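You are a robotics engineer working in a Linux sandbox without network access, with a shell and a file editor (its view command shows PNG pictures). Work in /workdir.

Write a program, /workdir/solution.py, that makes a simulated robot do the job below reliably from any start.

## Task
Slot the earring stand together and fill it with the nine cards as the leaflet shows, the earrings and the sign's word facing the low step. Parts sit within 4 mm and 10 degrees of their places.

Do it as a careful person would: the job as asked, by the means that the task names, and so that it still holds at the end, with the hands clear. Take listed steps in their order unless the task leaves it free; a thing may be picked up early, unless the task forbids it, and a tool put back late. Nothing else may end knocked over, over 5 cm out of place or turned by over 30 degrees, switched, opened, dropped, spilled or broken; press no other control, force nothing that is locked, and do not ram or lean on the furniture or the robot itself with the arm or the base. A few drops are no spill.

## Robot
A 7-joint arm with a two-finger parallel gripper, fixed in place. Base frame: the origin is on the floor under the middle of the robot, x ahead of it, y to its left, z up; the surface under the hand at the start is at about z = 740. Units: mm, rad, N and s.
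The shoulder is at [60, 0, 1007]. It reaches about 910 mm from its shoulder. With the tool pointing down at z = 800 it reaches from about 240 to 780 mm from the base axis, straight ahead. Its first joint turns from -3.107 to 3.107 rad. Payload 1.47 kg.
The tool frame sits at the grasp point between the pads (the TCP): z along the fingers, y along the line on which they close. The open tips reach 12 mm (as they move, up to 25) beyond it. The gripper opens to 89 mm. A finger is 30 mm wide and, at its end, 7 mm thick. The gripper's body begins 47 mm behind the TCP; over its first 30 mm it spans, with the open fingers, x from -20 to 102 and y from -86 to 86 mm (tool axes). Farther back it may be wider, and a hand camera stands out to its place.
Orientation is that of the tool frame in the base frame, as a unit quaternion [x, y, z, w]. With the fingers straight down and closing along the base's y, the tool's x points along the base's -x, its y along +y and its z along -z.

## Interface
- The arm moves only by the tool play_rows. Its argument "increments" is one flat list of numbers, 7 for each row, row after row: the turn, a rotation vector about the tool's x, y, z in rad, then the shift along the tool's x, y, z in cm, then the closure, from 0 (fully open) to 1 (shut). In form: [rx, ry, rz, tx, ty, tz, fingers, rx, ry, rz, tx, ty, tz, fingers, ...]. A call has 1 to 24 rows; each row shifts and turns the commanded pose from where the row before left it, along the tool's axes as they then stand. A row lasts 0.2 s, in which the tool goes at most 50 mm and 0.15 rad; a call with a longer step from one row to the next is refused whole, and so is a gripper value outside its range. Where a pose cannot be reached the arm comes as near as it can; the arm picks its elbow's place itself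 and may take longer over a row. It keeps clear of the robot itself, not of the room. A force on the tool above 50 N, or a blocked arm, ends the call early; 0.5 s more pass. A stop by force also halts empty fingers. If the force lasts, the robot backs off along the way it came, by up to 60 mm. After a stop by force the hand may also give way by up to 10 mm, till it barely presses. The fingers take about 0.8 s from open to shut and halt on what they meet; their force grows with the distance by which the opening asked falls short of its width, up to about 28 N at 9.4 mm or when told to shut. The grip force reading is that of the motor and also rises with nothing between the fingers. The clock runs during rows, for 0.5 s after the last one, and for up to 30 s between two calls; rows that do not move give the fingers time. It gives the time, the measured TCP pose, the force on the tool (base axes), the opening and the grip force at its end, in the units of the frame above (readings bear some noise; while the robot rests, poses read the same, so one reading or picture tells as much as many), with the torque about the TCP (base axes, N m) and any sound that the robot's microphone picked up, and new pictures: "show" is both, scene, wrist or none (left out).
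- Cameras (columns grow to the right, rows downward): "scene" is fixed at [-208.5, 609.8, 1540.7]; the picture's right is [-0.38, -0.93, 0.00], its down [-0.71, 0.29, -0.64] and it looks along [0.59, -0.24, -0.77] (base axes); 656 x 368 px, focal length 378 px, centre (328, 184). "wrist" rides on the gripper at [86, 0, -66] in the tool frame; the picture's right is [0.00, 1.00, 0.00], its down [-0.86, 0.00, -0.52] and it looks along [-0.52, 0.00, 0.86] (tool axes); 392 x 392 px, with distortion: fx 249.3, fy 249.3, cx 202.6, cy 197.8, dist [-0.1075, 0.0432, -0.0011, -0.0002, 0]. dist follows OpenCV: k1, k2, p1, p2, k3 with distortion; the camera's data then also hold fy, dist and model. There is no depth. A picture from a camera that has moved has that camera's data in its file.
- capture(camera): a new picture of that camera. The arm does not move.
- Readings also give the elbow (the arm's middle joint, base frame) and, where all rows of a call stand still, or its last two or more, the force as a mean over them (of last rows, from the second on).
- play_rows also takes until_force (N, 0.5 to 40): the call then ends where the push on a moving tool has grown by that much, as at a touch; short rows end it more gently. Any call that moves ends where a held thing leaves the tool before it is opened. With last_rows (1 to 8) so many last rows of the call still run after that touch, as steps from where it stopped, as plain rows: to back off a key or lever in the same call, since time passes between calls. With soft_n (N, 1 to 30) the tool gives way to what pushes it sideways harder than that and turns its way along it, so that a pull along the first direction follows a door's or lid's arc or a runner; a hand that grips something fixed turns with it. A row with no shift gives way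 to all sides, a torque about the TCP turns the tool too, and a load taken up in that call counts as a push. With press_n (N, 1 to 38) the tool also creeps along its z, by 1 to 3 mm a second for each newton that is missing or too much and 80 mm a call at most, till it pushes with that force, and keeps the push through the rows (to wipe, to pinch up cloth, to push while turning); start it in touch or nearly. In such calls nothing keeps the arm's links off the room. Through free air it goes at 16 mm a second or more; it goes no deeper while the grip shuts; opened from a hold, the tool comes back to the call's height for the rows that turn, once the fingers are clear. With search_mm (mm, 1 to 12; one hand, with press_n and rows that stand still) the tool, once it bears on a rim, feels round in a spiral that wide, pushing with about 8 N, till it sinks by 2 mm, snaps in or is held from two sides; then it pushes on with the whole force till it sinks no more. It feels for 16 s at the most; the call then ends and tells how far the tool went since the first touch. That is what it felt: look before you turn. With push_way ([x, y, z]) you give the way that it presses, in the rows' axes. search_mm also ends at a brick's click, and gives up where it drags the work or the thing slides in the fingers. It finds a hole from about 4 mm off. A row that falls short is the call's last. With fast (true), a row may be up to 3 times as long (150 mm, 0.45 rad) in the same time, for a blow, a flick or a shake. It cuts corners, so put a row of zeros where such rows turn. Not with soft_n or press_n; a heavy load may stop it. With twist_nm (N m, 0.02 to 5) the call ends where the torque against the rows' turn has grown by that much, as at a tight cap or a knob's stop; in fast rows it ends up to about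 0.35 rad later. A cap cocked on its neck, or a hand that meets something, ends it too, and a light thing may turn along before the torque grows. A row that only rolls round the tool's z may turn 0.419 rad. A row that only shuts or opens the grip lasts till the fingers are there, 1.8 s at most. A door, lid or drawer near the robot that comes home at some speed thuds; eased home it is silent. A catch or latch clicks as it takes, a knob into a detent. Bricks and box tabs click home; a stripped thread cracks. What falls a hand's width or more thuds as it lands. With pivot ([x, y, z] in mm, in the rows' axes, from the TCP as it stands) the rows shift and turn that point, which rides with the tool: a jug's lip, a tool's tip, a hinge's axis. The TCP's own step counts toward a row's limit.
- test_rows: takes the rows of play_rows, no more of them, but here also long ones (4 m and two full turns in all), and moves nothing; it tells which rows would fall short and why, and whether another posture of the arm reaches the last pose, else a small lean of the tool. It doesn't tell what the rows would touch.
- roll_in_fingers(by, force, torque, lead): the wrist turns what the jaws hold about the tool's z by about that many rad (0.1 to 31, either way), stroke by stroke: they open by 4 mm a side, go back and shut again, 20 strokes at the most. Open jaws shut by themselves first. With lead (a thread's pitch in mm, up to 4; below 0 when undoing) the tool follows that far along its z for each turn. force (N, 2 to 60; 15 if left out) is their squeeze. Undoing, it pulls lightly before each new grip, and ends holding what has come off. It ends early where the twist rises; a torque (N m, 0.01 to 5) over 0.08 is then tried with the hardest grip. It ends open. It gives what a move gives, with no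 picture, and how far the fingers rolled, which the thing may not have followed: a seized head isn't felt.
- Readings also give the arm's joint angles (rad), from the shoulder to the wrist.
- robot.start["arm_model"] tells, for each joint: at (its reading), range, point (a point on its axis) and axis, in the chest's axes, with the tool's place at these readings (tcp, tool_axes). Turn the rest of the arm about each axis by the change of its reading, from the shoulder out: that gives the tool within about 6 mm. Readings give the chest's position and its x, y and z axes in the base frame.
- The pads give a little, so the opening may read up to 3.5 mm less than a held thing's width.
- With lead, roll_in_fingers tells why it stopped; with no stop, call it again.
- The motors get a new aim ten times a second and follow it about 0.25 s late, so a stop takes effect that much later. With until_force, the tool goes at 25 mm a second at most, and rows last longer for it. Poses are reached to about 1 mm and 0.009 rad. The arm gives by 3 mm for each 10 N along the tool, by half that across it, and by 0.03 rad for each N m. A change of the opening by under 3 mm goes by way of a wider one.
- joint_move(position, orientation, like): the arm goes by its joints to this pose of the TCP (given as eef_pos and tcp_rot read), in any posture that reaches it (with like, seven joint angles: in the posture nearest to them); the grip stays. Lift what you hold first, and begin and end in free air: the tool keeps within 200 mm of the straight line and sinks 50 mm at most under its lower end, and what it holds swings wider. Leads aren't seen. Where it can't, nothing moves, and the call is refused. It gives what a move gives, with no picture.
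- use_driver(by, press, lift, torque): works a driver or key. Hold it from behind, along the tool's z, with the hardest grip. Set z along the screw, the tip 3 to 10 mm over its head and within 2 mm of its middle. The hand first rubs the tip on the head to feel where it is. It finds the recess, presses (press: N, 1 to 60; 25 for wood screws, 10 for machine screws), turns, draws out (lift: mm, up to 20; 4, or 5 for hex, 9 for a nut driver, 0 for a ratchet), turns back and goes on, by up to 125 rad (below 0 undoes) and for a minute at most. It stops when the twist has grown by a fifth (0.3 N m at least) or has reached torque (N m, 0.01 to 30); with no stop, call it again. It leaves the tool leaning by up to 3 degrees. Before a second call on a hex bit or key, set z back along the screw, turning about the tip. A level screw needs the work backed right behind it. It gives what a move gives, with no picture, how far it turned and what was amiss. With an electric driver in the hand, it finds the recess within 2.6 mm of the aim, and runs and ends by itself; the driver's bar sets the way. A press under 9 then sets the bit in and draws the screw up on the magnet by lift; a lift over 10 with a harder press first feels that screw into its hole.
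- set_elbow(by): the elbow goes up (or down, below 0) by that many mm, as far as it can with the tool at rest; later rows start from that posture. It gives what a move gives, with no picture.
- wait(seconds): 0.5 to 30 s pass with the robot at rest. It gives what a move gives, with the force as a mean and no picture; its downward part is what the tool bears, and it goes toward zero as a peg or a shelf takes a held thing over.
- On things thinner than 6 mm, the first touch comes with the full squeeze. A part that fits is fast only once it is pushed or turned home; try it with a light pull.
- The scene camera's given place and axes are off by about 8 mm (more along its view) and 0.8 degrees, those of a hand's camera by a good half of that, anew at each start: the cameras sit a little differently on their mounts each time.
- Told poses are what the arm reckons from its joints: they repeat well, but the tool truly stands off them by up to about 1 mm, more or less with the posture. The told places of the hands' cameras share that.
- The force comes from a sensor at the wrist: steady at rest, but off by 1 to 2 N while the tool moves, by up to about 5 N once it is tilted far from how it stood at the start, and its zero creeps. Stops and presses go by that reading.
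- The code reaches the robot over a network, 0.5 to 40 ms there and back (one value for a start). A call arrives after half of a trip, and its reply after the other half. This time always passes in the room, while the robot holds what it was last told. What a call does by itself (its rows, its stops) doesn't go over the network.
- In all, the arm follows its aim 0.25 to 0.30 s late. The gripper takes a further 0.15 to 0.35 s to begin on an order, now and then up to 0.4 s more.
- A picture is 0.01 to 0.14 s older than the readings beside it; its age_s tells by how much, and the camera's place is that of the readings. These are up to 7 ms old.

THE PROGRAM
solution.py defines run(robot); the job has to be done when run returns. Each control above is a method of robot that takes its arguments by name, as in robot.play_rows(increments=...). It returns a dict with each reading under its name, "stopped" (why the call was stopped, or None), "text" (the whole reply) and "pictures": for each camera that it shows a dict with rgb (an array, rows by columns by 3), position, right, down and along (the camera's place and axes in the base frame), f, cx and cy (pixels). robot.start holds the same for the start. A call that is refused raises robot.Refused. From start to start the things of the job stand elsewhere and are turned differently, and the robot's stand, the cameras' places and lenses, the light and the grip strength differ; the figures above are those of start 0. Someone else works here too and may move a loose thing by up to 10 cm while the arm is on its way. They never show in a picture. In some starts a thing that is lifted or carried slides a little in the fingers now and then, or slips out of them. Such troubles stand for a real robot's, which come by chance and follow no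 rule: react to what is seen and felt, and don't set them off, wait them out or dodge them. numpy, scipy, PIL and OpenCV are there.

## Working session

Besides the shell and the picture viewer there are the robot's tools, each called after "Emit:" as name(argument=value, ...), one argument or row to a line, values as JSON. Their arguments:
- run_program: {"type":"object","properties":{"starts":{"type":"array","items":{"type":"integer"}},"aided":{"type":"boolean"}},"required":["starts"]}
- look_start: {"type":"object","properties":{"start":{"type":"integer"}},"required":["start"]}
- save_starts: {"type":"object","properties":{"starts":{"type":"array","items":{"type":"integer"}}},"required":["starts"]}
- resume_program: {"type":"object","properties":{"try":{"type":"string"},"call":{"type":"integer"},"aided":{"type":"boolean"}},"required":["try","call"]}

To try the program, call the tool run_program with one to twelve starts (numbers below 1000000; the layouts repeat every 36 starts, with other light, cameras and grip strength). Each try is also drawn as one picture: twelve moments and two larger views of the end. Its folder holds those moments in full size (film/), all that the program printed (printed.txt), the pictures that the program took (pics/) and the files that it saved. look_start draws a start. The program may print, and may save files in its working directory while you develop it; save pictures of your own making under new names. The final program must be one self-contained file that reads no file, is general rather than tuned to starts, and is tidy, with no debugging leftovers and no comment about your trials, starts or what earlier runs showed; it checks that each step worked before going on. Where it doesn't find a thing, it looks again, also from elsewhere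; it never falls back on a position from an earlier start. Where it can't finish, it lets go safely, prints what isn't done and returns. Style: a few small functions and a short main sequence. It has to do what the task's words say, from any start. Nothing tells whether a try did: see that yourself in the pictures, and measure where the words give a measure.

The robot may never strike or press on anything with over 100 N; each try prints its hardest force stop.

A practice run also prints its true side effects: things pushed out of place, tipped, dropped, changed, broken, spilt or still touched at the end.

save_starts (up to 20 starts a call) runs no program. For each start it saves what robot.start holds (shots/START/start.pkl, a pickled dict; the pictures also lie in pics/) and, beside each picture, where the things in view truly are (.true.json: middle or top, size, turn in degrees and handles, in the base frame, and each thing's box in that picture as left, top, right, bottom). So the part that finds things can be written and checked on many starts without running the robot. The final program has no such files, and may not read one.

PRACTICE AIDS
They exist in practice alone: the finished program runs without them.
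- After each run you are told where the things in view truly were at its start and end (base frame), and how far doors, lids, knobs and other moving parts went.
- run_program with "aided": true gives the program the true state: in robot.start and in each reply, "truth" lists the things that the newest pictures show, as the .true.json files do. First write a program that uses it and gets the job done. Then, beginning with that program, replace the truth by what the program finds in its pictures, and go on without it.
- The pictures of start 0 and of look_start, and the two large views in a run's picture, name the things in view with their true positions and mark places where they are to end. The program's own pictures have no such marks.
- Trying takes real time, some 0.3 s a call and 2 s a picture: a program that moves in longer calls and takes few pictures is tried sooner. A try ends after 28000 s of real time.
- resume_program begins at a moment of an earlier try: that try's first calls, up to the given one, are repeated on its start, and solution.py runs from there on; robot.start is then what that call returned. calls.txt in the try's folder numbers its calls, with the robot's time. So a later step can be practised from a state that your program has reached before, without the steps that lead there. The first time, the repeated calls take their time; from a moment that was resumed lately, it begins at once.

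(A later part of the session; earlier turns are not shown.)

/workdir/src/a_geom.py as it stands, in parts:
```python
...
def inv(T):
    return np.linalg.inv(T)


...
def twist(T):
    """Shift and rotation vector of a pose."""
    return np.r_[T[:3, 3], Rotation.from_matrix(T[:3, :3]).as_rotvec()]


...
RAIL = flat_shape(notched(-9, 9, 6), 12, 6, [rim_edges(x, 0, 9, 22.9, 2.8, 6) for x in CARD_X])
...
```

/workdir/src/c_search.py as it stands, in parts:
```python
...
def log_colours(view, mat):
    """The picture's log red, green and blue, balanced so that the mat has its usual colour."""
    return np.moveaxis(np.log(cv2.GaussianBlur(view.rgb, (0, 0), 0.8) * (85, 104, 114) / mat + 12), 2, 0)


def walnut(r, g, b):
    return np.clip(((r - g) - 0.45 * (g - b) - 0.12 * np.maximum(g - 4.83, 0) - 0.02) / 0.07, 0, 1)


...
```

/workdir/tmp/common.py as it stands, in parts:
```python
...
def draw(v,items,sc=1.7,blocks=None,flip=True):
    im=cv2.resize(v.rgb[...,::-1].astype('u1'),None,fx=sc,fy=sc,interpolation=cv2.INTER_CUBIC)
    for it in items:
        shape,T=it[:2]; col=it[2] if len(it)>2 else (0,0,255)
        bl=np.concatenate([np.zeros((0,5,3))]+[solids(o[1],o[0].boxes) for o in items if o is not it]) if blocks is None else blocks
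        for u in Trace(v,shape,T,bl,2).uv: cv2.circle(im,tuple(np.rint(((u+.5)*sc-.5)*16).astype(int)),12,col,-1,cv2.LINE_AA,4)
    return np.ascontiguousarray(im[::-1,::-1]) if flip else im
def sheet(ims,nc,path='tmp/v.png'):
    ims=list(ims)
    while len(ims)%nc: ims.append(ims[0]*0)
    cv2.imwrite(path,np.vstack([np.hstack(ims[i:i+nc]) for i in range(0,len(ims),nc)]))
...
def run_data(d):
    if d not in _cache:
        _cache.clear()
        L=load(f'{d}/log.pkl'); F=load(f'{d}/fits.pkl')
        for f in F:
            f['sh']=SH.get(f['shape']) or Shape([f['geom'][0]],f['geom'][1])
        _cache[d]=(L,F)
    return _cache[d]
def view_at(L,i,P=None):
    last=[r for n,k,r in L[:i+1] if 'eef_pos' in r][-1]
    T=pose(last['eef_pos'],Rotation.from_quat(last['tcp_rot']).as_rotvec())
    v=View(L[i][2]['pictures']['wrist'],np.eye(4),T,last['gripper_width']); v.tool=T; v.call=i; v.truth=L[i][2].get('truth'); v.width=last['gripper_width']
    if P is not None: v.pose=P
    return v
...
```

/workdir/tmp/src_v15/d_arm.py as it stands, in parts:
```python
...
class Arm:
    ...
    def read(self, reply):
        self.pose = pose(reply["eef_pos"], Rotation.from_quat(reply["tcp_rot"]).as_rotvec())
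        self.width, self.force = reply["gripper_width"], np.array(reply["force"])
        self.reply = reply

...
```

Emit:
run_program(
  starts=[10,11,19,21,25,26],
  aided=true,
)

```text
start 10: the program ran to its end; ended at 663 s after 341 calls; force stops 0; side effects: none; picture: runs/020_start10/film.png
truly, at the start (base frame, mm): stepped side middle [504.0, 441.0, 847.0], turned -45.0 degrees; stepped side middle [568.0, 377.0, 847.0], turned -45.0 degrees; slotted rail middle [385.0, 258.0, 761.0], turned -45.0 degrees; red disc earring card middle [77.0, 650.0, 786.0], turned -45.0 degrees; teal disc earring card middle [160.0, 645.0, 786.0], turned -45.0 degrees; yellow disc earring card middle [-5.0, 655.0, 786.0], turned -45.0 degrees; slotted rail middle [424.0, 296.0, 761.0], turned -45.0 degrees; teal drop earring card middle [72.0, 733.0, 786.0], turned -45.0 degrees; yellow drop earring card middle [82.0, 567.0, 786.0], turned -45.0 degrees; red drop earring card middle [121.0, 606.0, 786.0], turned -45.0 degrees; slotted rail middle [462.0, 334.0, 761.0], turned -45.0 degrees; yellow bar earring card middle [38.0, 611.0, 786.0], turned -45.0 degrees; red bar earring card middle [33.0, 694.0, 786.0], turned -45.0 degrees; teal bar earring card middle [116.0, 689.0, 786.0], turned -45.0 degrees; earrings sign middle [202.0, 760.0, 773.0], turned -45.0 degrees; earring stand board middle [308.0, 527.0, 753.0], turned -45.0 degrees
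truly, at the end (base frame, mm): stepped side middle [266.0, 605.0, 851.0], turned -45.0 degrees; stepped side middle [386.0, 485.0, 851.0], turned -45.0 degrees; slotted rail middle [351.0, 570.0, 863.0], turned -45.0 degrees; red disc earring card middle [246.0, 542.0, 823.0], turned -45.0 degrees; teal disc earring card middle [285.0, 504.0, 823.0], turned -45.0 degrees; yellow disc earring card middle [322.0, 466.0, 823.0], turned -45.0 degrees; slotted rail middle [320.0, 539.0, 829.0], turned -45.0 degrees; teal drop earring card middle [277.0, 573.0, 857.0], turned -45.0 degrees; yellow drop earring card middle [315.0, 535.0, 857.0], turned -45.0 degrees; red drop earring card middle [353.0, 497.0, 857.0], turned -45.0 degrees; slotted rail middle [289.0, 508.0, 795.0], turned -45.0 degrees; yellow bar earring card middle [308.0, 604.0, 891.0], turned -45.0 degrees; red bar earring card middle [346.0, 566.0, 891.0], turned -45.0 degrees; teal bar earring card middle [384.0, 528.0, 891.0], turned -45.0 degrees; earrings sign middle [371.0, 591.0, 941.0], turned -45.0 degrees; earring stand base middle [326.0, 545.0, 761.0], turned -45.0 degrees
top rail: the arm was stopped on its way
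yellow bar: the arm was stopped on its way
The stand is complete.

start 11: the program ran to its end; ended at 465 s after 233 calls; force stops 0; side effects: none; picture: runs/020_start11/film.png
truly, at the start (base frame, mm): stepped side middle [610.0, 334.0, 847.0], turned -45.0 degrees; stepped side middle [674.0, 271.0, 847.0], turned -45.0 degrees; slotted rail middle [537.0, 114.0, 761.0], turned 141.0 degrees; red disc earring card middle [183.0, 544.0, 786.0], turned -45.0 degrees; teal disc earring card middle [266.0, 539.0, 786.0], turned -45.0 degrees; yellow disc earring card middle [101.0, 549.0, 786.0], turned -45.0 degrees; slotted rail middle [530.0, 190.0, 761.0], turned -45.0 degrees; teal drop earring card middle [178.0, 626.0, 786.0], turned -45.0 degrees; yellow drop earring card middle [188.0, 461.0, 786.0], turned -45.0 degrees; red drop earring card middle [227.0, 500.0, 786.0], turned -45.0 degrees; slotted rail middle [568.0, 228.0, 761.0], turned -45.0 degrees; yellow bar earring card middle [144.0, 505.0, 786.0], turned -45.0 degrees; red bar earring card middle [139.0, 588.0, 786.0], turned -45.0 degrees; teal bar earring card middle [222.0, 583.0, 786.0], turned -45.0 degrees; earrings sign middle [308.0, 654.0, 773.0], turned -45.0 degrees; earring stand board middle [414.0, 421.0, 753.0], turned -45.0 degrees
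truly, at the end (base frame, mm): stepped side middle [371.0, 499.0, 851.0], turned -45.0 degrees; stepped side middle [492.0, 379.0, 851.0], turned -45.0 degrees; slotted rail middle [394.0, 402.0, 795.0], turned 135.0 degrees; red disc earring card middle [351.0, 436.0, 823.0], turned -45.0 degrees; teal disc earring card middle [389.0, 398.0, 823.0], turned -45.0 degrees; yellow disc earring card middle [427.0, 360.0, 823.0], turned -45.0 degrees; slotted rail middle [425.0, 432.0, 829.0], turned -45.0 degrees; teal drop earring card middle [382.0, 466.0, 857.0], turned -45.0 degrees; yellow drop earring card middle [420.0, 428.0, 857.0], turned -45.0 degrees; red drop earring card middle [458.0, 390.0, 857.0], turned -45.0 degrees; slotted rail middle [456.0, 464.0, 863.0], turned -45.0 degrees; yellow bar earring card middle [413.0, 498.0, 891.0], turned -45.0 degrees; red bar earring card middle [452.0, 460.0, 891.0], turned -45.0 degrees; teal bar earring card middle [490.0, 422.0, 891.0], turned -45.0 degrees; earrings sign middle [477.0, 484.0, 941.0], turned -45.0 degrees; earring stand base middle [431.0, 439.0, 761.0], turned -45.0 degrees
The stand is complete.

start 19: the program ran to its end; ended at 1035 s after 412 calls; force stops 0; side effects: none; picture: runs/020_start19/film.png
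truly, at the start (base frame, mm): stepped side middle [540.0, 264.0, 847.0], turned -45.0 degrees; stepped side middle [603.0, 200.0, 847.0], turned -45.0 degrees; slotted rail middle [390.0, 88.0, 761.0], turned 132.0 degrees; red disc earring card middle [113.0, 473.0, 786.0], turned -45.0 degrees; teal disc earring card middle [195.0, 468.0, 786.0], turned -45.0 degrees; yellow disc earring card middle [30.0, 478.0, 786.0], turned -45.0 degrees; slotted rail middle [419.0, 129.0, 761.0], turned -42.0 degrees; teal drop earring card middle [107.0, 556.0, 786.0], turned -45.0 degrees; yellow drop earring card middle [117.0, 390.0, 786.0], turned -45.0 degrees; red drop earring card middle [156.0, 429.0, 786.0], turned -45.0 degrees; slotted rail middle [497.0, 158.0, 761.0], turned -45.0 degrees; yellow bar earring card middle [74.0, 434.0, 786.0], turned -45.0 degrees; red bar earring card middle [69.0, 517.0, 786.0], turned -45.0 degrees; teal bar earring card middle [151.0, 512.0, 786.0], turned -45.0 degrees; earrings sign middle [237.0, 583.0, 773.0], turned -45.0 degrees; earring stand board middle [343.0, 350.0, 753.0], turned -45.0 degrees
truly, at the end (base frame, mm): stepped side middle [257.0, 446.0, 858.0], turned -47.0 degrees; stepped side middle [603.0, 200.0, 847.0], turned -44.0 degrees; slotted rail middle [390.0, 88.0, 761.0], turned 132.0 degrees; red disc earring card middle [112.0, 472.0, 785.0], turned -45.0 degrees; teal disc earring card middle [194.0, 467.0, 785.0], turned -45.0 degrees; yellow disc earring card middle [29.0, 477.0, 785.0], turned -45.0 degrees; slotted rail middle [419.0, 129.0, 761.0], turned -42.0 degrees; teal drop earring card middle [106.0, 555.0, 785.0], turned -45.0 degrees; yellow drop earring card middle [116.0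, 389.0, 785.0], turned -45.0 degrees; red drop earring card middle [155.0, 428.0, 785.0], turned -45.0 degrees; slotted rail middle [497.0, 158.0, 761.0], turned -45.0 degrees; yellow bar earring card middle [73.0, 433.0, 785.0], turned -45.0 degrees; red bar earring card middle [68.0, 516.0, 785.0], turned -45.0 degrees; teal bar earring card middle [150.0, 511.0, 785.0], turned -45.0 degrees; earrings sign middle [228.0, 593.0, 773.0], turned -45.0 degrees; earring stand leaflet middle [592.0, 538.0, 873.0], turned -43.0 degrees
right side: it could not be lined up
right side: the stand was not found
right side: the stand was not found
right side: it could not be lined up
right side: the stand was not found
right side: it could not be lined up
Not done: right side, low rail, middle rail, top rail, yellow disc, teal disc, red disc, red drop, yellow drop, teal drop, teal bar, red bar, yellow bar, sign

start 21: the program ran to its end; ended at 500 s after 262 calls; force stops 0; side effects: none; picture: runs/020_start21/film.png
truly, at the start (base frame, mm): stepped side middle [469.0, 405.0, 847.0], turned -45.0 degrees; stepped side middle [532.0, 342.0, 847.0], turned -45.0 degrees; slotted rail middle [313.0, 267.0, 761.0], turned -52.0 degrees; red disc earring card middle [42.0, 615.0, 786.0], turned -45.0 degrees; teal disc earring card middle [125.0, 610.0, 786.0], turned -45.0 degrees; yellow disc earring card middle [-41.0, 620.0, 786.0], turned -45.0 degrees; slotted rail middle [388.0, 261.0, 761.0], turned -45.0 degrees; teal drop earring card middle [37.0, 697.0, 786.0], turned -45.0 degrees; yellow drop earring card middle [47.0, 532.0, 786.0], turned -45.0 degrees; red drop earring card middle [86.0, 571.0, 786.0], turned -45.0 degrees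; slotted rail middle [426.0, 299.0, 761.0], turned -45.0 degrees; yellow bar earring card middle [3.0, 576.0, 786.0], turned -45.0 degrees; red bar earring card middle [-2.0, 658.0, 786.0], turned -45.0 degrees; teal bar earring card middle [81.0, 653.0, 786.0], turned -45.0 degrees; earrings sign middle [166.0, 725.0, 773.0], turned -45.0 degrees; earring stand board middle [272.0, 491.0, 753.0], turned -45.0 degrees
truly, at the end (base frame, mm): stepped side middle [229.0, 569.0, 851.0], turned -45.0 degrees; stepped side middle [350.0, 450.0, 851.0], turned -45.0 degrees; slotted rail middle [252.0, 472.0, 795.0], turned -45.0 degrees; red disc earring card middle [210.0, 506.0, 823.0], turned -45.0 degrees; teal disc earring card middle [248.0, 468.0, 823.0], turned -45.0 degrees; yellow disc earring card middle [286.0, 430.0, 823.0], turned -45.0 degrees; slotted rail middle [314.0, 534.0, 863.0], turned -45.0 degrees; teal drop earring card middle [241.0, 537.0, 857.0], turned -45.0 degrees; yellow drop earring card middle [279.0, 499.0, 857.0], turned -45.0 degrees; red drop earring card middle [317.0, 461.0, 857.0], turned -45.0 degrees; slotted rail middle [284.0, 504.0, 829.0], turned -45.0 degrees; yellow bar earring card middle [271.0, 568.0, 891.0], turned -45.0 degrees; red bar earring card middle [310.0, 530.0, 891.0], turned -45.0 degrees; teal bar earring card middle [348.0, 492.0, 891.0], turned -45.0 degrees; earrings sign middle [335.0, 555.0, 941.0], turned -45.0 degrees; earring stand base middle [290.0, 509.0, 761.0], turned -45.0 degrees
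The stand is complete.

start 25: the program ran to its end; ended at 1220 s after 499 calls; force stops 0; side effects: none; picture: runs/020_start25/film.png
truly, at the start (base frame, mm): stepped side middle [575.0, 299.0, 847.0], turned -45.0 degrees; stepped side middle [639.0, 235.0, 847.0], turned -45.0 degrees; slotted rail middle [456.0, 117.0, 761.0], turned -45.0 degrees; red disc earring card middle [148.0, 509.0, 786.0], turned -45.0 degrees; teal disc earring card middle [231.0, 504.0, 786.0], turned -45.0 degrees; yellow disc earring card middle [65.0, 514.0, 786.0], turned -45.0 degrees; slotted rail middle [494.0, 155.0, 761.0], turned -45.0 degrees; teal drop earring card middle [143.0, 591.0, 786.0], turned -45.0 degrees; yellow drop earring card middle [153.0, 426.0, 786.0], turned -45.0 degrees; red drop earring card middle [192.0, 465.0, 786.0], turned -45.0 degrees; slotted rail middle [682.0, 196.0, 761.0], turned 51.0 degrees; yellow bar earring card middle [109.0, 470.0, 786.0], turned -45.0 degrees; red bar earring card middle [104.0, 552.0, 786.0], turned -45.0 degrees; teal bar earring card middle [187.0, 547.0, 786.0], turned -45.0 degrees; earrings sign middle [272.0, 619.0, 773.0], turned -45.0 degrees; earring stand board middle [378.0, 385.0, 753.0], turned -45.0 degrees
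truly, at the end (base frame, mm): stepped side middle [365.0, 344.0, 773.0], turned -130.0 degrees; stepped side middle [630.0, 227.0, 854.0], turned -45.0 degrees; slotted rail middle [456.0, 117.0, 761.0], turned -45.0 degrees; teal disc earring card middle [230.0, 503.0, 785.0], turned -45.0 degrees; yellow disc earring card middle [64.0, 513.0, 785.0], turned -45.0 degrees; slotted rail middle [494.0, 155.0, 761.0], turned -45.0 degrees; teal drop earring card middle [142.0, 590.0, 785.0], turned -45.0 degrees; yellow drop earring card middle [152.0, 425.0, 785.0], turned -45.0 degrees; red drop earring card middle [191.0, 464.0, 785.0], turned -45.0 degrees; slotted rail middle [682.0, 196.0, 761.0], turned 51.0 degrees; yellow bar earring card middle [108.0, 469.0, 785.0], turned -45.0 degrees; teal bar earring card middle [186.0, 546.0, 785.0], turned -45.0 degrees; earrings sign middle [272.0, 619.0, 773.0], turned -45.0 degrees; earring stand base middle [396.0, 403.0, 761.0], turned -45.0 degrees; earring stand board middle [378.0, 385.0, 753.0], turned -45.0 degrees; earring stand leaflet middle [633.0, 573.0, 873.0], turned -36.0 degrees
left side: the arm was stopped on its way
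left side: it is not where it was expected
left side: it is not where it was expected
left side: it is not where it was expected
left side: it is not where it was expected
left side: it is not where it was expected
right side: it did not go in
right side: it is not where it was expected
right side: it is not where it was expected
right side: it is not where it was expected
right side: it is not where it was expected
right side: it is not where it was expected
Not done: left side, right side, low rail, middle rail, top rail, yellow disc, teal disc, red disc, red drop, yellow drop, teal drop, teal bar, red bar, yellow bar, sign

start 26: the program ran to its end; ended at 675 s after 285 calls; force stops 0; side effects: none; picture: runs/020_start26/film.png
truly, at the start (base frame, mm): stepped side middle [469.0, 334.0, 847.0], turned -45.0 degrees; stepped side middle [532.0, 271.0, 847.0], turned -45.0 degrees; slotted rail middle [293.0, 185.0, 761.0], turned -40.0 degrees; red disc earring card middle [42.0, 544.0, 786.0], turned -45.0 degrees; teal disc earring card middle [125.0, 539.0, 786.0], turned -45.0 degrees; yellow disc earring card middle [-41.0, 549.0, 786.0], turned -45.0 degrees; slotted rail middle [388.0, 190.0, 761.0], turned -45.0 degrees; teal drop earring card middle [37.0, 626.0, 786.0], turned -45.0 degrees; yellow drop earring card middle [47.0, 461.0, 786.0], turned -45.0 degrees; red drop earring card middle [86.0, 500.0, 786.0], turned -45.0 degrees; slotted rail middle [558.0, 221.0, 761.0], turned -126.0 degrees; yellow bar earring card middle [3.0, 505.0, 786.0], turned -45.0 degrees; red bar earring card middle [-2.0, 588.0, 786.0], turned -45.0 degrees; teal bar earring card middle [81.0, 583.0, 786.0], turned -45.0 degrees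; earrings sign middle [166.0, 654.0, 773.0], turned -45.0 degrees; earring stand base middle [290.0, 438.0, 761.0], turned -45.0 degrees
truly, at the end (base frame, mm): stepped side middle [230.0, 499.0, 851.0], turned -45.0 degrees; stepped side middle [350.0, 379.0, 851.0], turned -45.0 degrees; slotted rail middle [293.0, 185.0, 761.0], turned -40.0 degrees; red disc earring card middle [211.0, 435.0, 823.0], turned -45.0 degrees; teal disc earring card middle [248.0, 397.0, 823.0], turned -45.0 degrees; yellow disc earring card middle [287.0, 358.0, 823.0], turned -45.0 degrees; slotted rail middle [284.0, 433.0, 829.0], turned -45.0 degrees; teal drop earring card middle [240.0, 466.0, 857.0], turned -45.0 degrees; yellow drop earring card middle [279.0, 428.0, 857.0], turned -45.0 degrees; red drop earring card middle [317.0, 390.0, 857.0], turned -45.0 degrees; slotted rail middle [253.0, 401.0, 795.0], turned -45.0 degrees; yellow bar earring card middle [2.0, 504.0, 785.0], turned -45.0 degrees; red bar earring card middle [-3.0, 587.0, 785.0], turned -45.0 degrees; teal bar earring card middle [80.0, 582.0, 785.0], turned -45.0 degrees; earrings sign middle [335.0, 484.0, 941.0], turned -45.0 degrees; earring stand base middle [290.0, 439.0, 761.0], turned -45.0 degrees
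middle rail: it was not seen
top rail: there is no room to grip it
top rail: it was not seen
top rail: it was not seen
top rail: it was not seen
top rail: it was not seen
top rail: it was not seen
Not done: top rail, teal bar, red bar, yellow bar
```

```bash
cd /workdir && head -60 runs/020_start19/notes.txt | cut -c1-190
```

```text
3   fit find_board BASE 0.78 [0.4 1.6 4.3 0.1 0.1 0.3]
15 mount [-0.58 -2.51  1.86 -0.2  -0.36  0.25] [-0.93 -2.51  1.86 -0.2  -0.28  0.25] 14
22 cards [0 8 4 5 2 6 7 3 1] [0.86 0.79 0.81 0.77 0.76 0.81 0.63 0.62 0.58]
22 rail 0.73
22 rail 0.73
22 rail 0.67
26   fit pick SIDE 0.58 [ 0.7 -0.4 -0.1 -0.3  0.1 -0.1]
29 gripped left side 5.9 [ 0.  -0.1  0.3] 19.4 0.04 1
32   held truth left side [ -6.1  -0.1 -10.6] 3 0.2
32 hold left side 0.54 0.54 [ 0.7  0.2 -0.3  0.  -0.2  0. ]
32   fit see_stand STAND 0.32 [ 0.  -5.8  0.1 -0.  -0.  -1.5]
35   held truth left side [ -6.4  -0.1 -10.2] 26 23.2
35   fit see_stand STAND 0.78 [-1.  -0.3  0.6  0.   0.   0. ]
35   fit see_stand STAND 0.33 [-0.2 -2.9  0.  -0.   0.   0.6]
35   fit see_stand STAND 0.11 [ 12.9 -15.3  -0.    0.   -0.    3. ]
35   fit see_stand STAND 0.57 [-21.8  -4.9   0.5   0.    0.   -1.9]
38   held truth left side [-6.9  0.  -9.7] 3 0.0
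38 hold left side 0.64 0.64 [ 0.1  0.2 -0.   0.  -0.   0. ]
38   fit see_stand STAND 0.69 [-0.1 -0.4 -0.8  0.   0.  -0.1]
38   fit line_up BASE 0.7 [ 0.  -0.  -0.1  0.1 -0.  -0. ]
41 inserted left side (0, 0) 12.5 [1.2 0.3 0.3]
44   held truth left side [ -6.3  -0.2 -10.8] 3 0.5
44 hold left side 0.73 0.73 [ 0.7  0.1 -0.3  0.  -0.2  0. ]
44   fit see_stand STAND 0.7 [ 0.1 -0.1 -0.1  0.  -0.   0. ]
44   fit line_up BASE 0.7 [-0.  -0.  -0.   0.1 -0.   0. ]
47 inserted left side (0, 0) 18.7 [0.8 0.5 0.9]
50   held truth left side [ -6.4  -0.5 -10.4] 3 0.2
50 hold left side 0.7 0.7 [ 0.9  0.1 -0.4  0.  -0.3  0. ]
50   fit see_stand STAND 0.69 [ 0.1 -0.  -0.1  0.  -0.   0.1]
50   fit line_up BASE 0.69 [-0.  -0.  -0.   0.1 -0.   0. ]
53 inserted left side (2.5, 0) 10.3 [ 0.9  0.4 -0.1]
56   held truth left side [-6.9 -0.6 -9.1] 2 0.2
56 hold left side 0.7 0.7 [-1.  -0.   0.4 -0.   0.4 -0. ]
56   fit see_stand STAND 0.69 [ 0.  -0.3  0.2  0.  -0.   0. ]
56   fit line_up BASE 0.69 [-0.  -0.   0.   0.1 -0.   0. ]
61 inserted left side (-2.5, 0) 2.1 [2.  1.8 4.6]
64   fit see_stand STAND 0.67 [-0.  -0.1 -0.3  0.  -0.  -0. ]
64 check left side 0.5 [-0.   0.2  0.1 -0.1  0.9  0.1]
66   fit pick SIDE 0.62 [ 0.3 -0.1  0.  -0.2  0.  -0. ]
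69 gripped right side 5.9 [-0.2 -0.1  0.3] 19.3 0.04 1
72   held truth right side [-1.5  0.2 -0.6] 0 0.2
72 hold right side 0.57 0.57 [ 0.3  0.2 -0.1  0.  -0.1  0. ]
72   fit see_stand STAND 0.39 [-0.3  0.1  0.3  0.   0.   0. ]
75   held truth right side [-0.6  0.3 -0.4] 23 22.9
75   fit see_stand STAND 0.38 [-0.9 -0.7  0.8 -0.1  0.  -0. ]
75   fit see_stand STAND 0.17 [ 0.2 -2.2  0.3 -0.1  0.  -0.6]
75   fit see_stand STAND 0.23 [ 1.1  5.1 -0.1  0.  -0.   1.8]
75   fit see_stand STAND 0.38 [ 0.   0.6  1.  -0.1 -0.  -0.1]
77   held truth right side [-1.1 -0.3 -0.6] 17 17.0
77   fit see_stand STAND 0.37 [-1.1 -1.5  0.6  0.1 -0.   0.3]
77   fit see_stand STAND 0.16 [-5.7  3.1 -0.4  0.   0.  -1.9]
77   fit see_stand STAND 0.15 [-1.7  1.3 -0.1  0.   0.  -0.9]
77   fit see_stand STAND 0.37 [-0.  -0.1  0.8  0.  -0.   0.2]
79   held truth right side [-1.1  0.3 -0.7] 17 17.4
79   fit see_stand STAND 0.46 [-0.7 -0.5  0.2 -0.  -0.   0.2]
79   fit see_stand STAND 0.28 [ 1.9 -8.4  0.1 -0.  -0.   0.3]
79   fit see_stand STAND 0.3 [ 7.4 -8.   0.  -0.   0.   0. ]
79   fit see_stand STAND 0.46 [ 0.3  0.8  0.5 -0.  -0.   0.1]
81   held truth right side [-1.1  0.1 -0.7] 0 0.2
81 hold right side 0.63 0.63 [ 0.1  0.2 -0.1  0.  -0.   0. ]
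```

View /workdir/runs/020_start19/film.png

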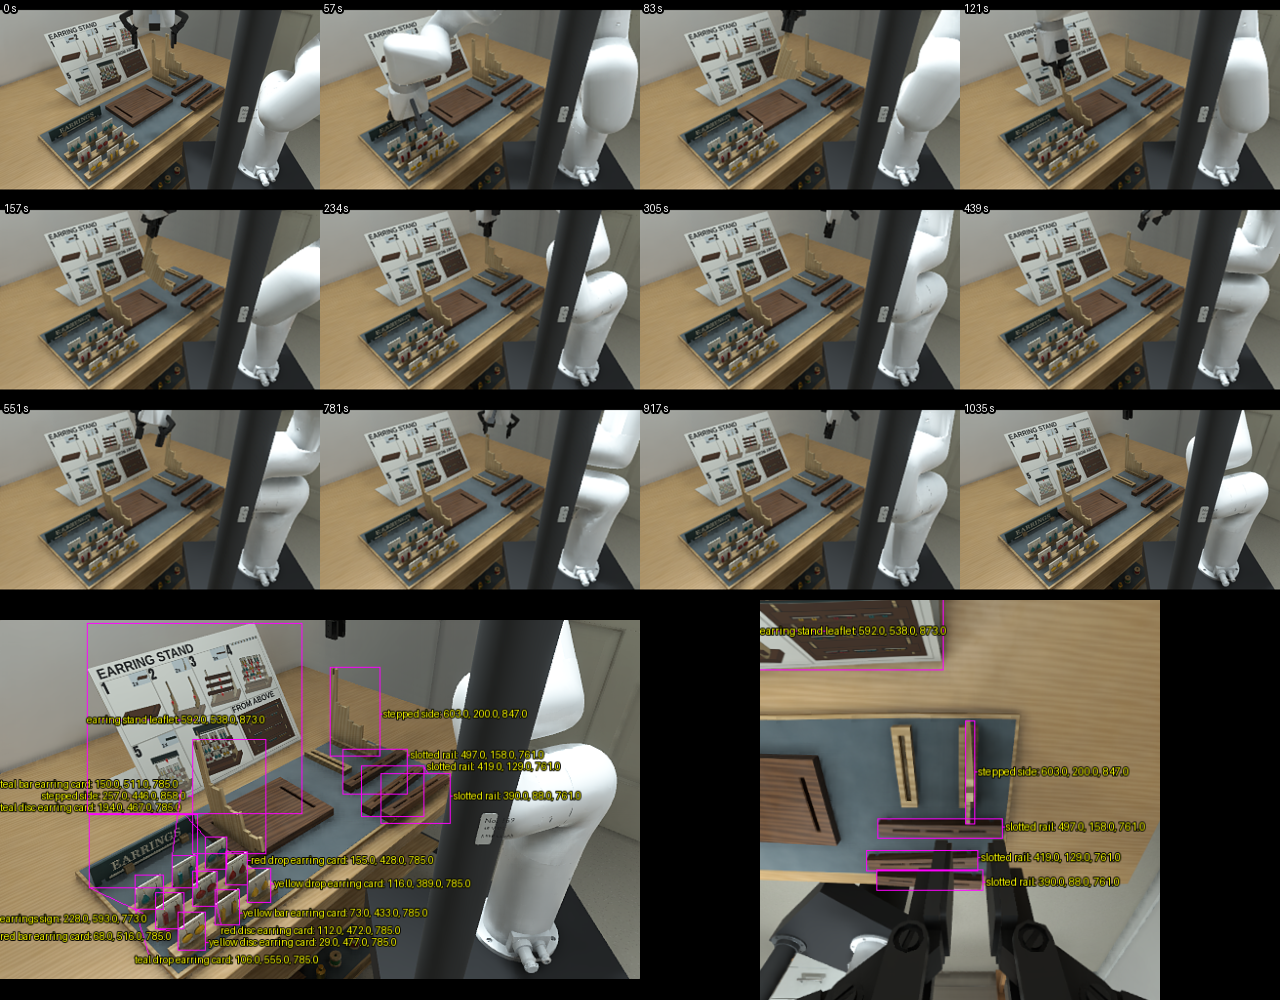

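```bash
cd /workdir && grep -v "see_stand\|line_up" runs/020_start25/notes.txt | cut -c1-170 | head -90
```

```text
3   fit find_board BASE 0.81 [ 0.3 -1.9  0.5  0.1  0.   1.6]
15 mount [-1.52  0.48 -0.86 -0.08 -0.15 -0.46] [-0.75  0.48 -0.86 -0.08 -0.32 -0.46] 14
22 cards [0 8 4 5 2 6 7 3 1] [0.86 0.8  0.86 0.79 0.79 0.84 0.65 0.65 0.6 ]
22 rail 0.75
22 rail 0.69
22 rail 0.66
26   fit pick SIDE 0.61 [ 0.6 -0.1 -0.  -0.1  0.1 -0.1]
29 gripped left side 6.1 [ 0.1 -0.1  0.4] 21.6 0.04 1
31    # play_rows 75.1 ['stopped in row 11: the held thing left the tool; the commanded pose is now the measured one']
31 TROUBLE the arm was stopped on its way
40 votes 3.0 [102.  43.  35.]
48   fit spot SIDE 0.72 [ 1.3  0.5 -0.1  0.4 -0.6  2.6]
48   fit spot SIDE 0.72 [ 1.3  0.3 -0.   0.4 -0.6  2.7]
48   fit spot SIDE 0.72 [ 1.3  0.1 -0.1  0.3 -0.7  2.8]
48   fit spot SIDE 0.72 [ 1.3  0.2 -0.1  0.3 -0.7  2.8]
48   fit spot SIDE 0.72 [ 1.2  0.2 -0.   0.3 -0.6  2.7]
48   fit spot SIDE 0.72 [ 1.3  0.1 -0.1  0.3 -0.7  2.9]
48 spot left side 0.72 [140.  25.  21. -68. -71.  71.]
48 move left side 0.04 72.5 1 [  20.   13.   21.   -0.  127. -127.]
52   fit pick SIDE 0.72 [ 0.5  0.5  0.1  0.7 -0.   0.4]
55 gripped left side 72.0 [0.1 0.  0.1] 22.4 0.04 1
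69   fit spot SIDE 0.7 [ 0.4 -0.2 -1.1  3.9 -0.8 -0. ]
69   fit spot SIDE 0.7 [ 0.4  0.  -1.1  3.8 -0.9  0. ]
69   fit spot SIDE 0.7 [ 0.4 -0.2 -1.1  3.8 -0.8 -0. ]
69   fit spot SIDE 0.7 [ 0.5 -0.2 -1.1  4.  -0.8 -0. ]
69   fit spot SIDE 0.7 [ 0.3 -0.4 -1.1  3.8 -0.6  0.2]
69   fit spot SIDE 0.7 [ 0.4 -0.  -1.1  3.8 -0.7 -0.4]
69 spot left side 0.7 [  21.   14.   20.   -0. -127.  127.]
73   fit pick SIDE 0.67 [ 0.4 -0.4  0.1 -0.1  0.   0.2]
86 gripped left side 0.0 [ 0. -1.  0.] 16.5 0.86 11
88 TROUBLE it is not where it was expected
96 votes 3.0 [ -6. -18.  47.]
104   fit spot SIDE 0.72 [ 0.3  1.3 -0.2  2.5 -0.3 -1.1]
104   fit spot SIDE 0.72 [ 0.2  1.5 -0.2  2.5 -0.2 -1.4]
104   fit spot SIDE 0.72 [ 0.2  1.5 -0.2  2.5 -0.2 -1.7]
104   fit spot SIDE 0.72 [ 0.2  1.4 -0.2  2.5 -0.2 -1.6]
104   fit spot SIDE 0.72 [ 0.3  1.4 -0.3  2.6 -0.2 -1.2]
104   fit spot SIDE 0.72 [ 0.3  1.2 -0.3  2.7 -0.3 -1.1]
104 spot left side 0.72 [  22.   19.   21.   -1. -126.  127.]
108   fit pick SIDE 0.66 [0.5 0.4 0.  0.1 0.1 0.3]
121 gripped left side 0.0 [-0.1 -0.7  0. ] 17.3 0.86 11
123 TROUBLE it is not where it was expected
131 votes 3.0 [ -8. -21.  51.]
139   fit spot SIDE 0.73 [ 0.4  1.6 -0.5  2.4 -0.5 -1. ]
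139   fit spot SIDE 0.73 [ 0.4  1.5 -0.4  2.3 -0.6 -0.8]
139   fit spot SIDE 0.73 [ 0.4  1.5 -0.4  2.3 -0.6 -0.9]
139   fit spot SIDE 0.73 [ 0.4  1.7 -0.5  2.3 -0.5 -1.1]
139   fit spot SIDE 0.19 [ 2.1  1.  -4.9 -1.9 -1.3 -1.3]
139   fit spot SIDE 0.19 [ 2.   0.6 -5.4 -1.4 -0.9 -2.1]
139 spot left side 0.73 [  23.   25.   21.   -4. -125.  126.]
144   fit pick SIDE 0.64 [ 0.4 -0.2  0.  -0.1  0.   0.2]
157 gripped left side 0.0 [ 0.  -0.3  0.1] 17.4 0.64 11
159 TROUBLE it is not where it was expected
167 votes 3.0 [-9. -1. 44.]
175   fit spot SIDE 0.73 [-0.   1.9 -0.4  2.1  0.  -1.2]
175   fit spot SIDE 0.72 [-0.1  2.  -0.3  2.  -0.1 -1.3]
175   fit spot SIDE 0.72 [-0.1  2.  -0.3  1.9 -0.1 -1.3]
175   fit spot SIDE 0.73 [-0.1  1.9 -0.5  2.   0.  -1.6]
175   fit spot SIDE 0.73 [ 0.3  1.8 -0.6  2.2 -0.7 -0.3]
175   fit spot SIDE 0.73 [-0.2  2.1 -0.3  1.9 -0.1 -1.6]
175 spot left side 0.73 [  25.   30.   21.   -5. -125.  125.]
179   fit pick SIDE 0.63 [ 0.3  0.3  0.  -0.1  0.   0. ]
192 gripped left side 0.0 [ 0.5 -0.6  0.1] 18.0 0.64 11
194 TROUBLE it is not where it was expected
204 votes 3.0 [-8. -7. 49.]
212   fit spot SIDE 0.72 [ 0.2  1.3 -0.5  2.6 -0.7 -1. ]
212   fit spot SIDE 0.72 [ 0.2  1.4 -0.6  2.8 -0.7 -0.9]
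212   fit spot SIDE 0.72 [ 0.3  0.9 -0.5  3.1 -0.7 -1. ]
212   fit spot SIDE 0.72 [ 0.2  1.6 -0.6  2.6 -0.6 -0.9]
212   fit spot SIDE 0.72 [ 0.2  1.  -0.5  2.8 -0.7 -1. ]
212   fit spot SIDE 0.2 [ 0.5  1.7 -5.3  1.9 -1.3  1.7]
212 spot left side 0.72 [  27.   36.   21.   -5. -125.  125.]
216   fit pick SIDE 0.61 [ 0.2  0.   0.1 -0.1 -0.   0.2]
229 gripped left side 0.0 [ 0.7 -0.3  0.4] 17.4 0.64 11
231 TROUBLE it is not where it was expected
235   fit pick SIDE 0.7 [ 1.1  0.  -0.1  0.   0.1 -0.1]
238 gripped right side 6.1 [0.6 0.4 0.6] 21.9 0.11 1
241   held truth right side [-0.5 -0.4 -0.8] 0 0.2
241 hold right side 0.6 0.6 [ 0.1 -0.2 -0.  -0.  -0.  -0. ]
244 inserted right side (0, 0) 17.5 [ 0.9 -0.1  1.1]
247   held truth right side [-2.  -0.2 -0.1] 1 0.4
247 hold right side 0.56 0.72 [-3.3  0.   1.4  0.   1.3  0. ]
250 inserted right side (0, 0) 15.9 [0.9 0.5 0.5]
253   held truth right side [-1.1  0.4  1.3] 1 0.1
253 hold right side 0.49 0.65 [-3.   0.2  1.3  0.   1.2  0. ]
256 inserted right side (2.5, 0) 15.7 [0.9 0.1 0.7]
259   held truth right side [-0.9  0.1  1.4] 1 0.5
259 hold right side 0.61 0.72 [-2.4  0.   1.   0.   1.   0. ]
262 inserted right side (-2.5, 0) 15.9 [0.7 0.3 0.8]
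265   held truth right side [-0.8  0.2  1.9] 1 0.4
```

```bash
cd /workdir && grep -v "see_stand\|line_up" runs/020_start26/notes.txt | cut -c1-170 | head -64
```

```text
3   fit find_board BASE 0.81 [ 2.7 -0.2 -4.3 -0.1  0.2  0.3]
15 mount [-0.31 -1.56 -6.63 -0.33  0.16  0.28] [-0.42 -1.56 -6.62 -0.33  0.18  0.28] 14
22 cards [0 8 4 5 2 6 7 3 1] [0.85 0.82 0.85 0.77 0.81 0.84 0.68 0.63 0.59]
22 rail 0.78
22 rail 0.7
22 rail 0.68
26   fit pick SIDE 0.62 [ 0.1  0.3  0.1 -0.1  0.   0. ]
29 gripped left side 6.0 [ 0.  -0.4  0.2] 27.7 0.04 1
32   held truth left side [ 0.4 -0.7 -2. ] 0 0.1
32 hold left side 0.65 0.65 [ 0.7  0.1 -0.3  0.  -0.3  0. ]
34 inserted left side (0, 0) 1.0 [0.3 0.  0.7]
37 check left side 0.76 [-0.2  0.2  0.6  0.   0.3  0.2]
39   fit pick SIDE 0.64 [ 0.5  0.1 -0.   0.   0.2  0.1]
42 gripped right side 6.0 [0.2 0.1 0.1] 27.3 0.04 1
45   held truth right side [-0.8 -0.3 -2.3] 0 0.1
45 hold right side 0.64 0.64 [-0.4  0.2  0.1  0.   0.1  0. ]
47 inserted right side (0, 0) 0.4 [0.4 0.  0.9]
50 check right side 0.77 [-0.  -0.3  0.2  0.   0.3 -0. ]
53   fit pick RAIL 0.73 [-1.   0.  -1.4 -0.   0.1  0.1]
56 gripped low rail 24.0 [0.2 0.2 0.3] 27.8 0.04 1
60   held truth low rail [ 2.   0.6 -2.6] 0 0.1
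60 hold low rail 0.61 0.61 [ 0.9  0.3 -0.2 -0.   0.   0.1]
62 inserted low rail (0, 0) 0.3 [-0.4 -0.8  0. ]
65 check low rail 0.61 [ 0.   0.2  0.5 -0.   0.1 -0.1]
71 inspect 0.71 [-0.4 -0.4 -1.4  1.9  0.4 -0.2] 0
71 TROUBLE it was not seen
82 rail 0.54
87 inspect 0.77 [-0.4 -0.7 -3.4  0.   0.  -0.4] 0
93   fit pick RAIL 0.75 [ 0.1 -0.6  0.3 -0.   0.1  0. ]
96 gripped middle rail 24.0 [ 0.2 -0.5  0.4] 27.4 0.04 1
99   held truth middle rail [ 0.6  0.3 -2.8] 0 0.3
99 hold middle rail 0.66 0.66 [-0.3  0.1 -0.2 -0.  -0.   0.1]
101 inserted middle rail (0, 0) -0.2 [0.  0.  0.4]
104 check middle rail 0.65 [-0.1 -0.   0.2  0.   0.1  0.1]
110 inspect 0.51 [ -1.9   3.3 -12.4 177.2  -0.9   2.9] 2
110 TROUBLE there is no room to grip it
117 rail 0.62
124 inspect 0.7 [-0.3  0.3 -1.   1.6  0.   0.1] 0
124 TROUBLE it was not seen
135 rail 0.54
142 inspect 0.54 [ -4.3  -2.3   2.2 180.   -0.    0. ] 0
142 TROUBLE it was not seen
149 rail 0.61
154 inspect 0.71 [ 0.1  0.7 -1.2  2.2 -0.   0.2] 0
154 TROUBLE it was not seen
167 rail 0.56
172 inspect 0.38 [-4.6 -0.3 -0.9 -3.9 -1.3 -0.2] 0
172 TROUBLE it was not seen
179 rail 0.62
186 inspect 0.71 [ 0.3  0.2 -1.   1.4 -0.1  0.1] 0
186 TROUBLE it was not seen
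191   fit pick CARD 0.66 [-0.5 -0.1 -0.1  3.1 -0.  -0. ]
194 gripped yellow disc 2.0 [0.  0.  0.1] 24.0 0.04 1
197   held truth yellow disc [ 0.6  0.5 -2.2] 0 0.1
200 inserted yellow disc (0, 0) 1.7 [-0.3 -0.3  1.3]
203 check yellow disc 0.74 [0.3 0.4 1.3 8.8 0.1 0.1]
205   fit pick CARD 0.38 [ 0.2  0.   0.   0.2  0.  -0.1]
208 gripped teal disc 2.0 [-0.6 -0.6  0.2] 23.6 0.04 1
211   held truth teal disc [-0.6  0.3 -2.7] 0 0.2
214 inserted teal disc (0, 0) 1.8 [-0.2 -0.4  0.8]
217 check teal disc 0.78 [ 0.   0.4  0.6  8.8 -0.1  0.1]
219   fit pick CARD 0.68 [-1.1  0.1 -0.1  3.2 -0.   0.2]
222 gripped red disc 2.0 [-0.2 -1.2  0.1] 23.5 0.04 1
225   held truth red disc [ 1.1  0.5 -2.2] 0 0.1
```

```bash
cd /workdir && cat tmp/show.py; python tmp/show.py 1.3 3 020s19:32 020s19:38 020s19:64 020s19:72 020s19:75 020s19:81
```

```text
# usage: show.py scale ncols run:call[:n] ...
exec(open('/workdir/tmp/common.py').read())
sc=float(sys.argv[1]); nc=int(sys.argv[2]); ims=[]; d=None
for a in sys.argv[3:]:
    p=a.split(':')
    if p[0]: d=glob.glob(f'/workdir/runs/{p[0].replace("s","_start")}')[0]
    L,F=run_data(d); i=int(p[1])
    fs=[f for f in F if any(c==i for c,_ in f['views']) and f['who']!='find_mount']
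    if len(p)>2: fs=[f for f in fs if f['shape'] in p[2].split(',')]
    P=dict(fs[-1]['views'])[i] if fs else None
    v=view_at(L,i,P); im=draw(v,[],sc,flip=False)
    best={}
    for f in fs:
        key=(f['shape'],tuple((f['T'][:3,3]/40).round()))
        if key not in best or f['score']>best[key]['score']: best[key]=f
    for f in best.values():
        col={'STAND':(0,255,0)}.get(f['shape'],(0,0,255) if f['score']>.5 else (255,0,255))
        for u in Trace(v,f['sh'],f['T'],f['blocks'],2).uv: cv2.circle(im,tuple(np.rint(((u+.5)*sc-.5)*16).astype(int)),12,col,-1,cv2.LINE_AA,4)
    cv2.putText(im,a,(5,20),0,.7,(0,0,255),2); ims.append(im)
sheet(ims,nc,'/workdir/tmp/v.png')
```

View /workdir/tmp/v.png

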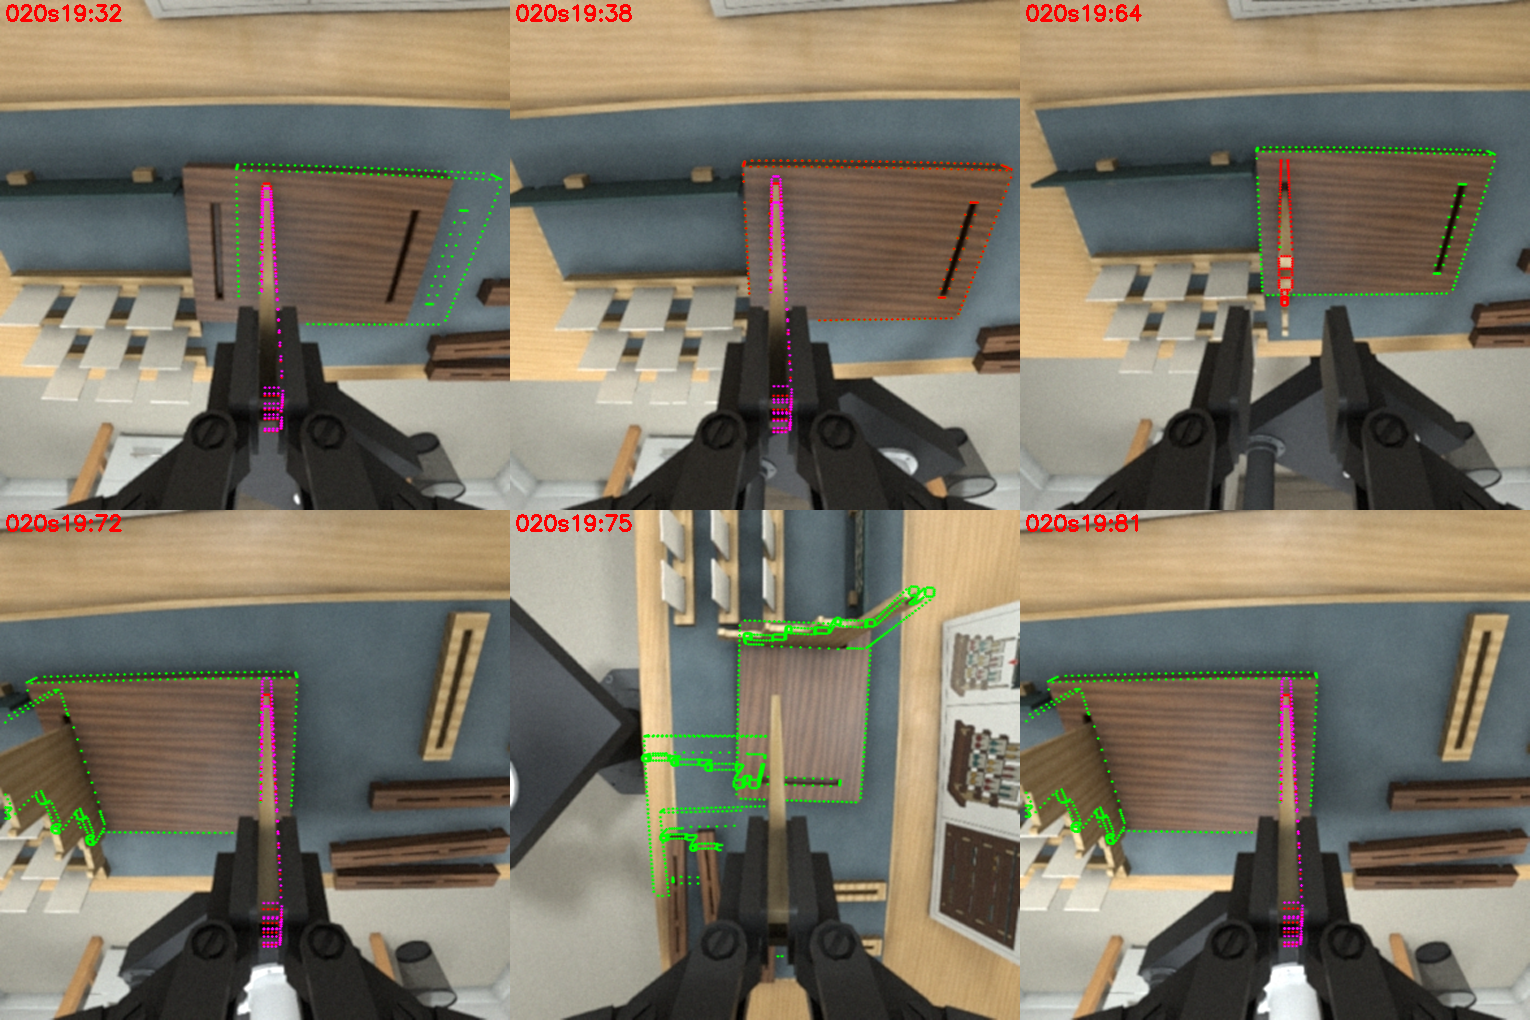

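```bash
cd /workdir && python - <<'E'
import glob,re
for d in sorted(glob.glob('runs/*/notes.txt')):
    seen=set()
    for l in open(d):
        if 'gripped' in l: seen=set()
        m=re.match(r'(\d+)\s+held truth (.*?) \[(.*?)\] (\S+) (\S+)',l)
        if m and m[2] not in seen:
            v=[float(x) for x in m[3].split()]; seen.add(m[2])
            if abs(v[0])>2.6 or abs(v[2]+1.5)>3 or abs(float(m[4])-float(m[5]))>1.4: print(d[5:-10],m[1],m[2],v,m[4],m[5])
E
grep -c gripped runs/01[0-4]*/notes.txt runs/020*/notes.txt | awk -F: '{s+=$2} END {print s, NR}'
```

```text
011_start8 86 top rail [-1.2, 0.3, -3.1] 2 0.1
012_start6 273 teal bar [3.2, -0.7, -5.0] 2 0.2
012_start6 333 teal bar [3.1, -0.5, -6.5] 1 0.2
014_start23 32 left side [-0.3, -0.2, 1.6] 0 0.1
014_start23 45 right side [-0.7, -0.6, 1.7] 0 0.2
014_start23 95 top rail [-0.2, 0.1, 2.8] 1 0.2
014_start23 235 teal drop [1.0, -0.3, 1.7] 0 0.2
014_start24 140 top rail [-1.2, -0.2, -1.2] 3 0.2
014_start5 239 sign [4.1, -0.5, -1.6] 0 0.1
016_start59 45 left side [-3.4, -0.2, -22.1] 6 0.4
020_start10 32 left side [2.2, -0.2, -4.8] 3 0.1
020_start10 172 red drop [-1.0, -0.4, -7.3] 0 0.3
020_start10 323 sign [-4.3, -0.3, -0.9] 0 0.2
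020_start19 32 left side [-6.1, -0.1, -10.6] 3 0.2
020_start21 119 teal disc [-0.3, 0.1, -4.8] 1 0.3
397 31
```

```bash
cd /workdir && cat > tmp/t23.py <<'E'
exec(open('/workdir/tmp/common.py').read())
ims=[]
for a in sys.argv[1:]:
    p=a.split(':'); d=glob.glob(f'/workdir/runs/{p[0].replace("s","_start")}')[0]
    L,F=run_data(d); v=view_at(L,int(p[1]))
    im=(255*(v.rgb[100:392,165:240,::-1]/255)**0.55).astype('u1'); im=cv2.resize(im,None,fx=2.6,fy=2.6,interpolation=cv2.INTER_CUBIC)
    cv2.putText(im,a,(5,20),0,.6,(0,0,255),2); ims.append(im)
sheet(ims,len(ims),'/workdir/tmp/v.png')
E
python tmp/t23.py 020s19:32 020s19:44 020s19:72 020s26:32 020s25:241 020s26:197 020s26:211
```

```text
(no output)
```

View /workdir/tmp/v.png

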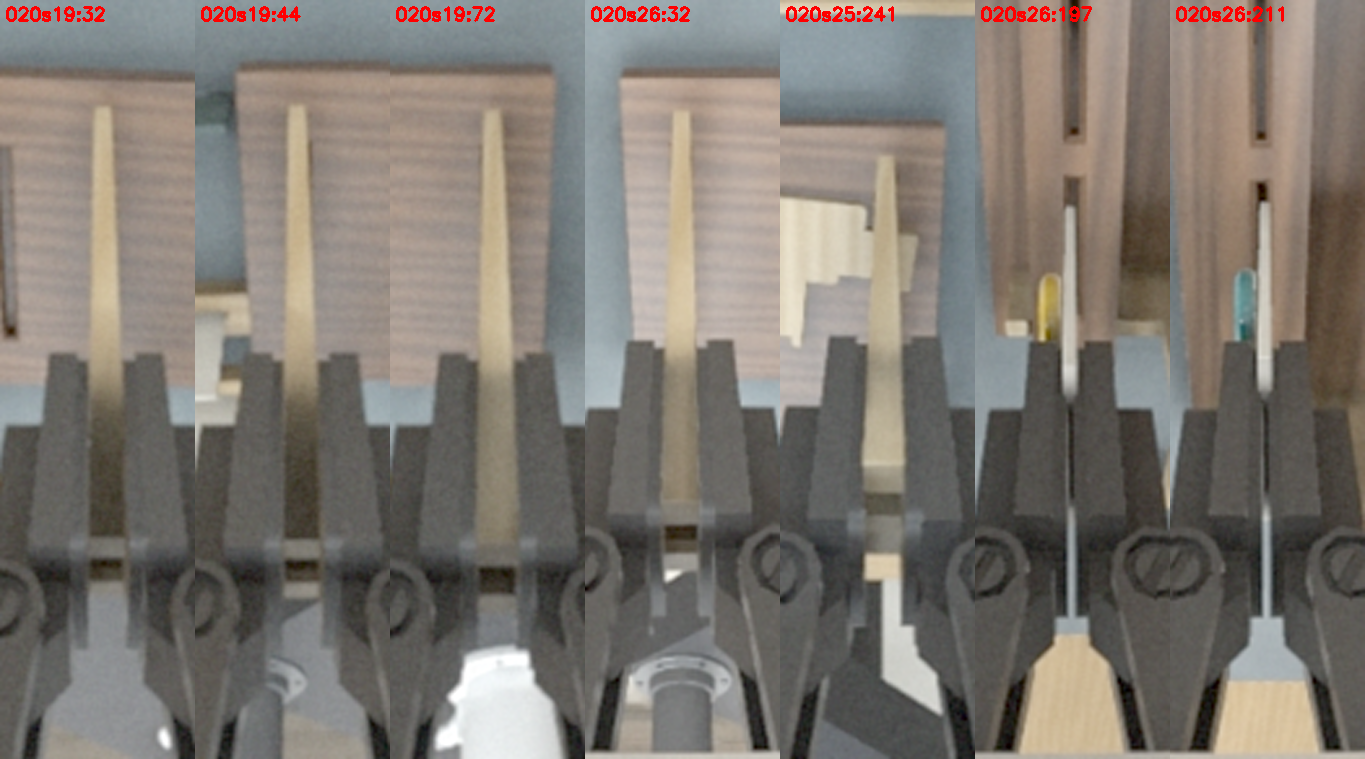

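```bash
cd /workdir && cat > tmp/t24.py <<'E'
exec(open('/workdir/tmp/common.py').read())
d='/workdir/runs/020_start26'; L,F=run_data(d); ims=[]
for n in (71,110,124):
    fs=[f for f in F if f['n']==n and f['who']=='fit_rail']; f=max(fs,key=lambda f:f['score'])
    for c,P in f['views']:
        v=view_at(L,c,P); w=walnut(*log_colours(v,f['mat']))
        ims.append(draw(v,[(RAIL,f['T'])],1.0,flip=False)); ims.append(cv2.cvtColor((w*255).astype('u1'),cv2.COLOR_GRAY2BGR))
    print(n,f['mat'],(twist(inv(f['board'])@f['T'])*K).round(1))
sheet(ims,4)
E
python tmp/t24.py
```

```text
71 [ 88.95117  101.606445 106.896484] [ 180.5 -177.5    8.4   -0.5    0.1    5. ]
110 [ 88.95117  101.606445 106.896484] [  7.5 -69.6  14.1 153.2   0.2  -0.6]
124 [ 88.95117  101.606445 106.896484] [ 180.5 -177.6    8.1   -0.7    0.2    5. ]
```

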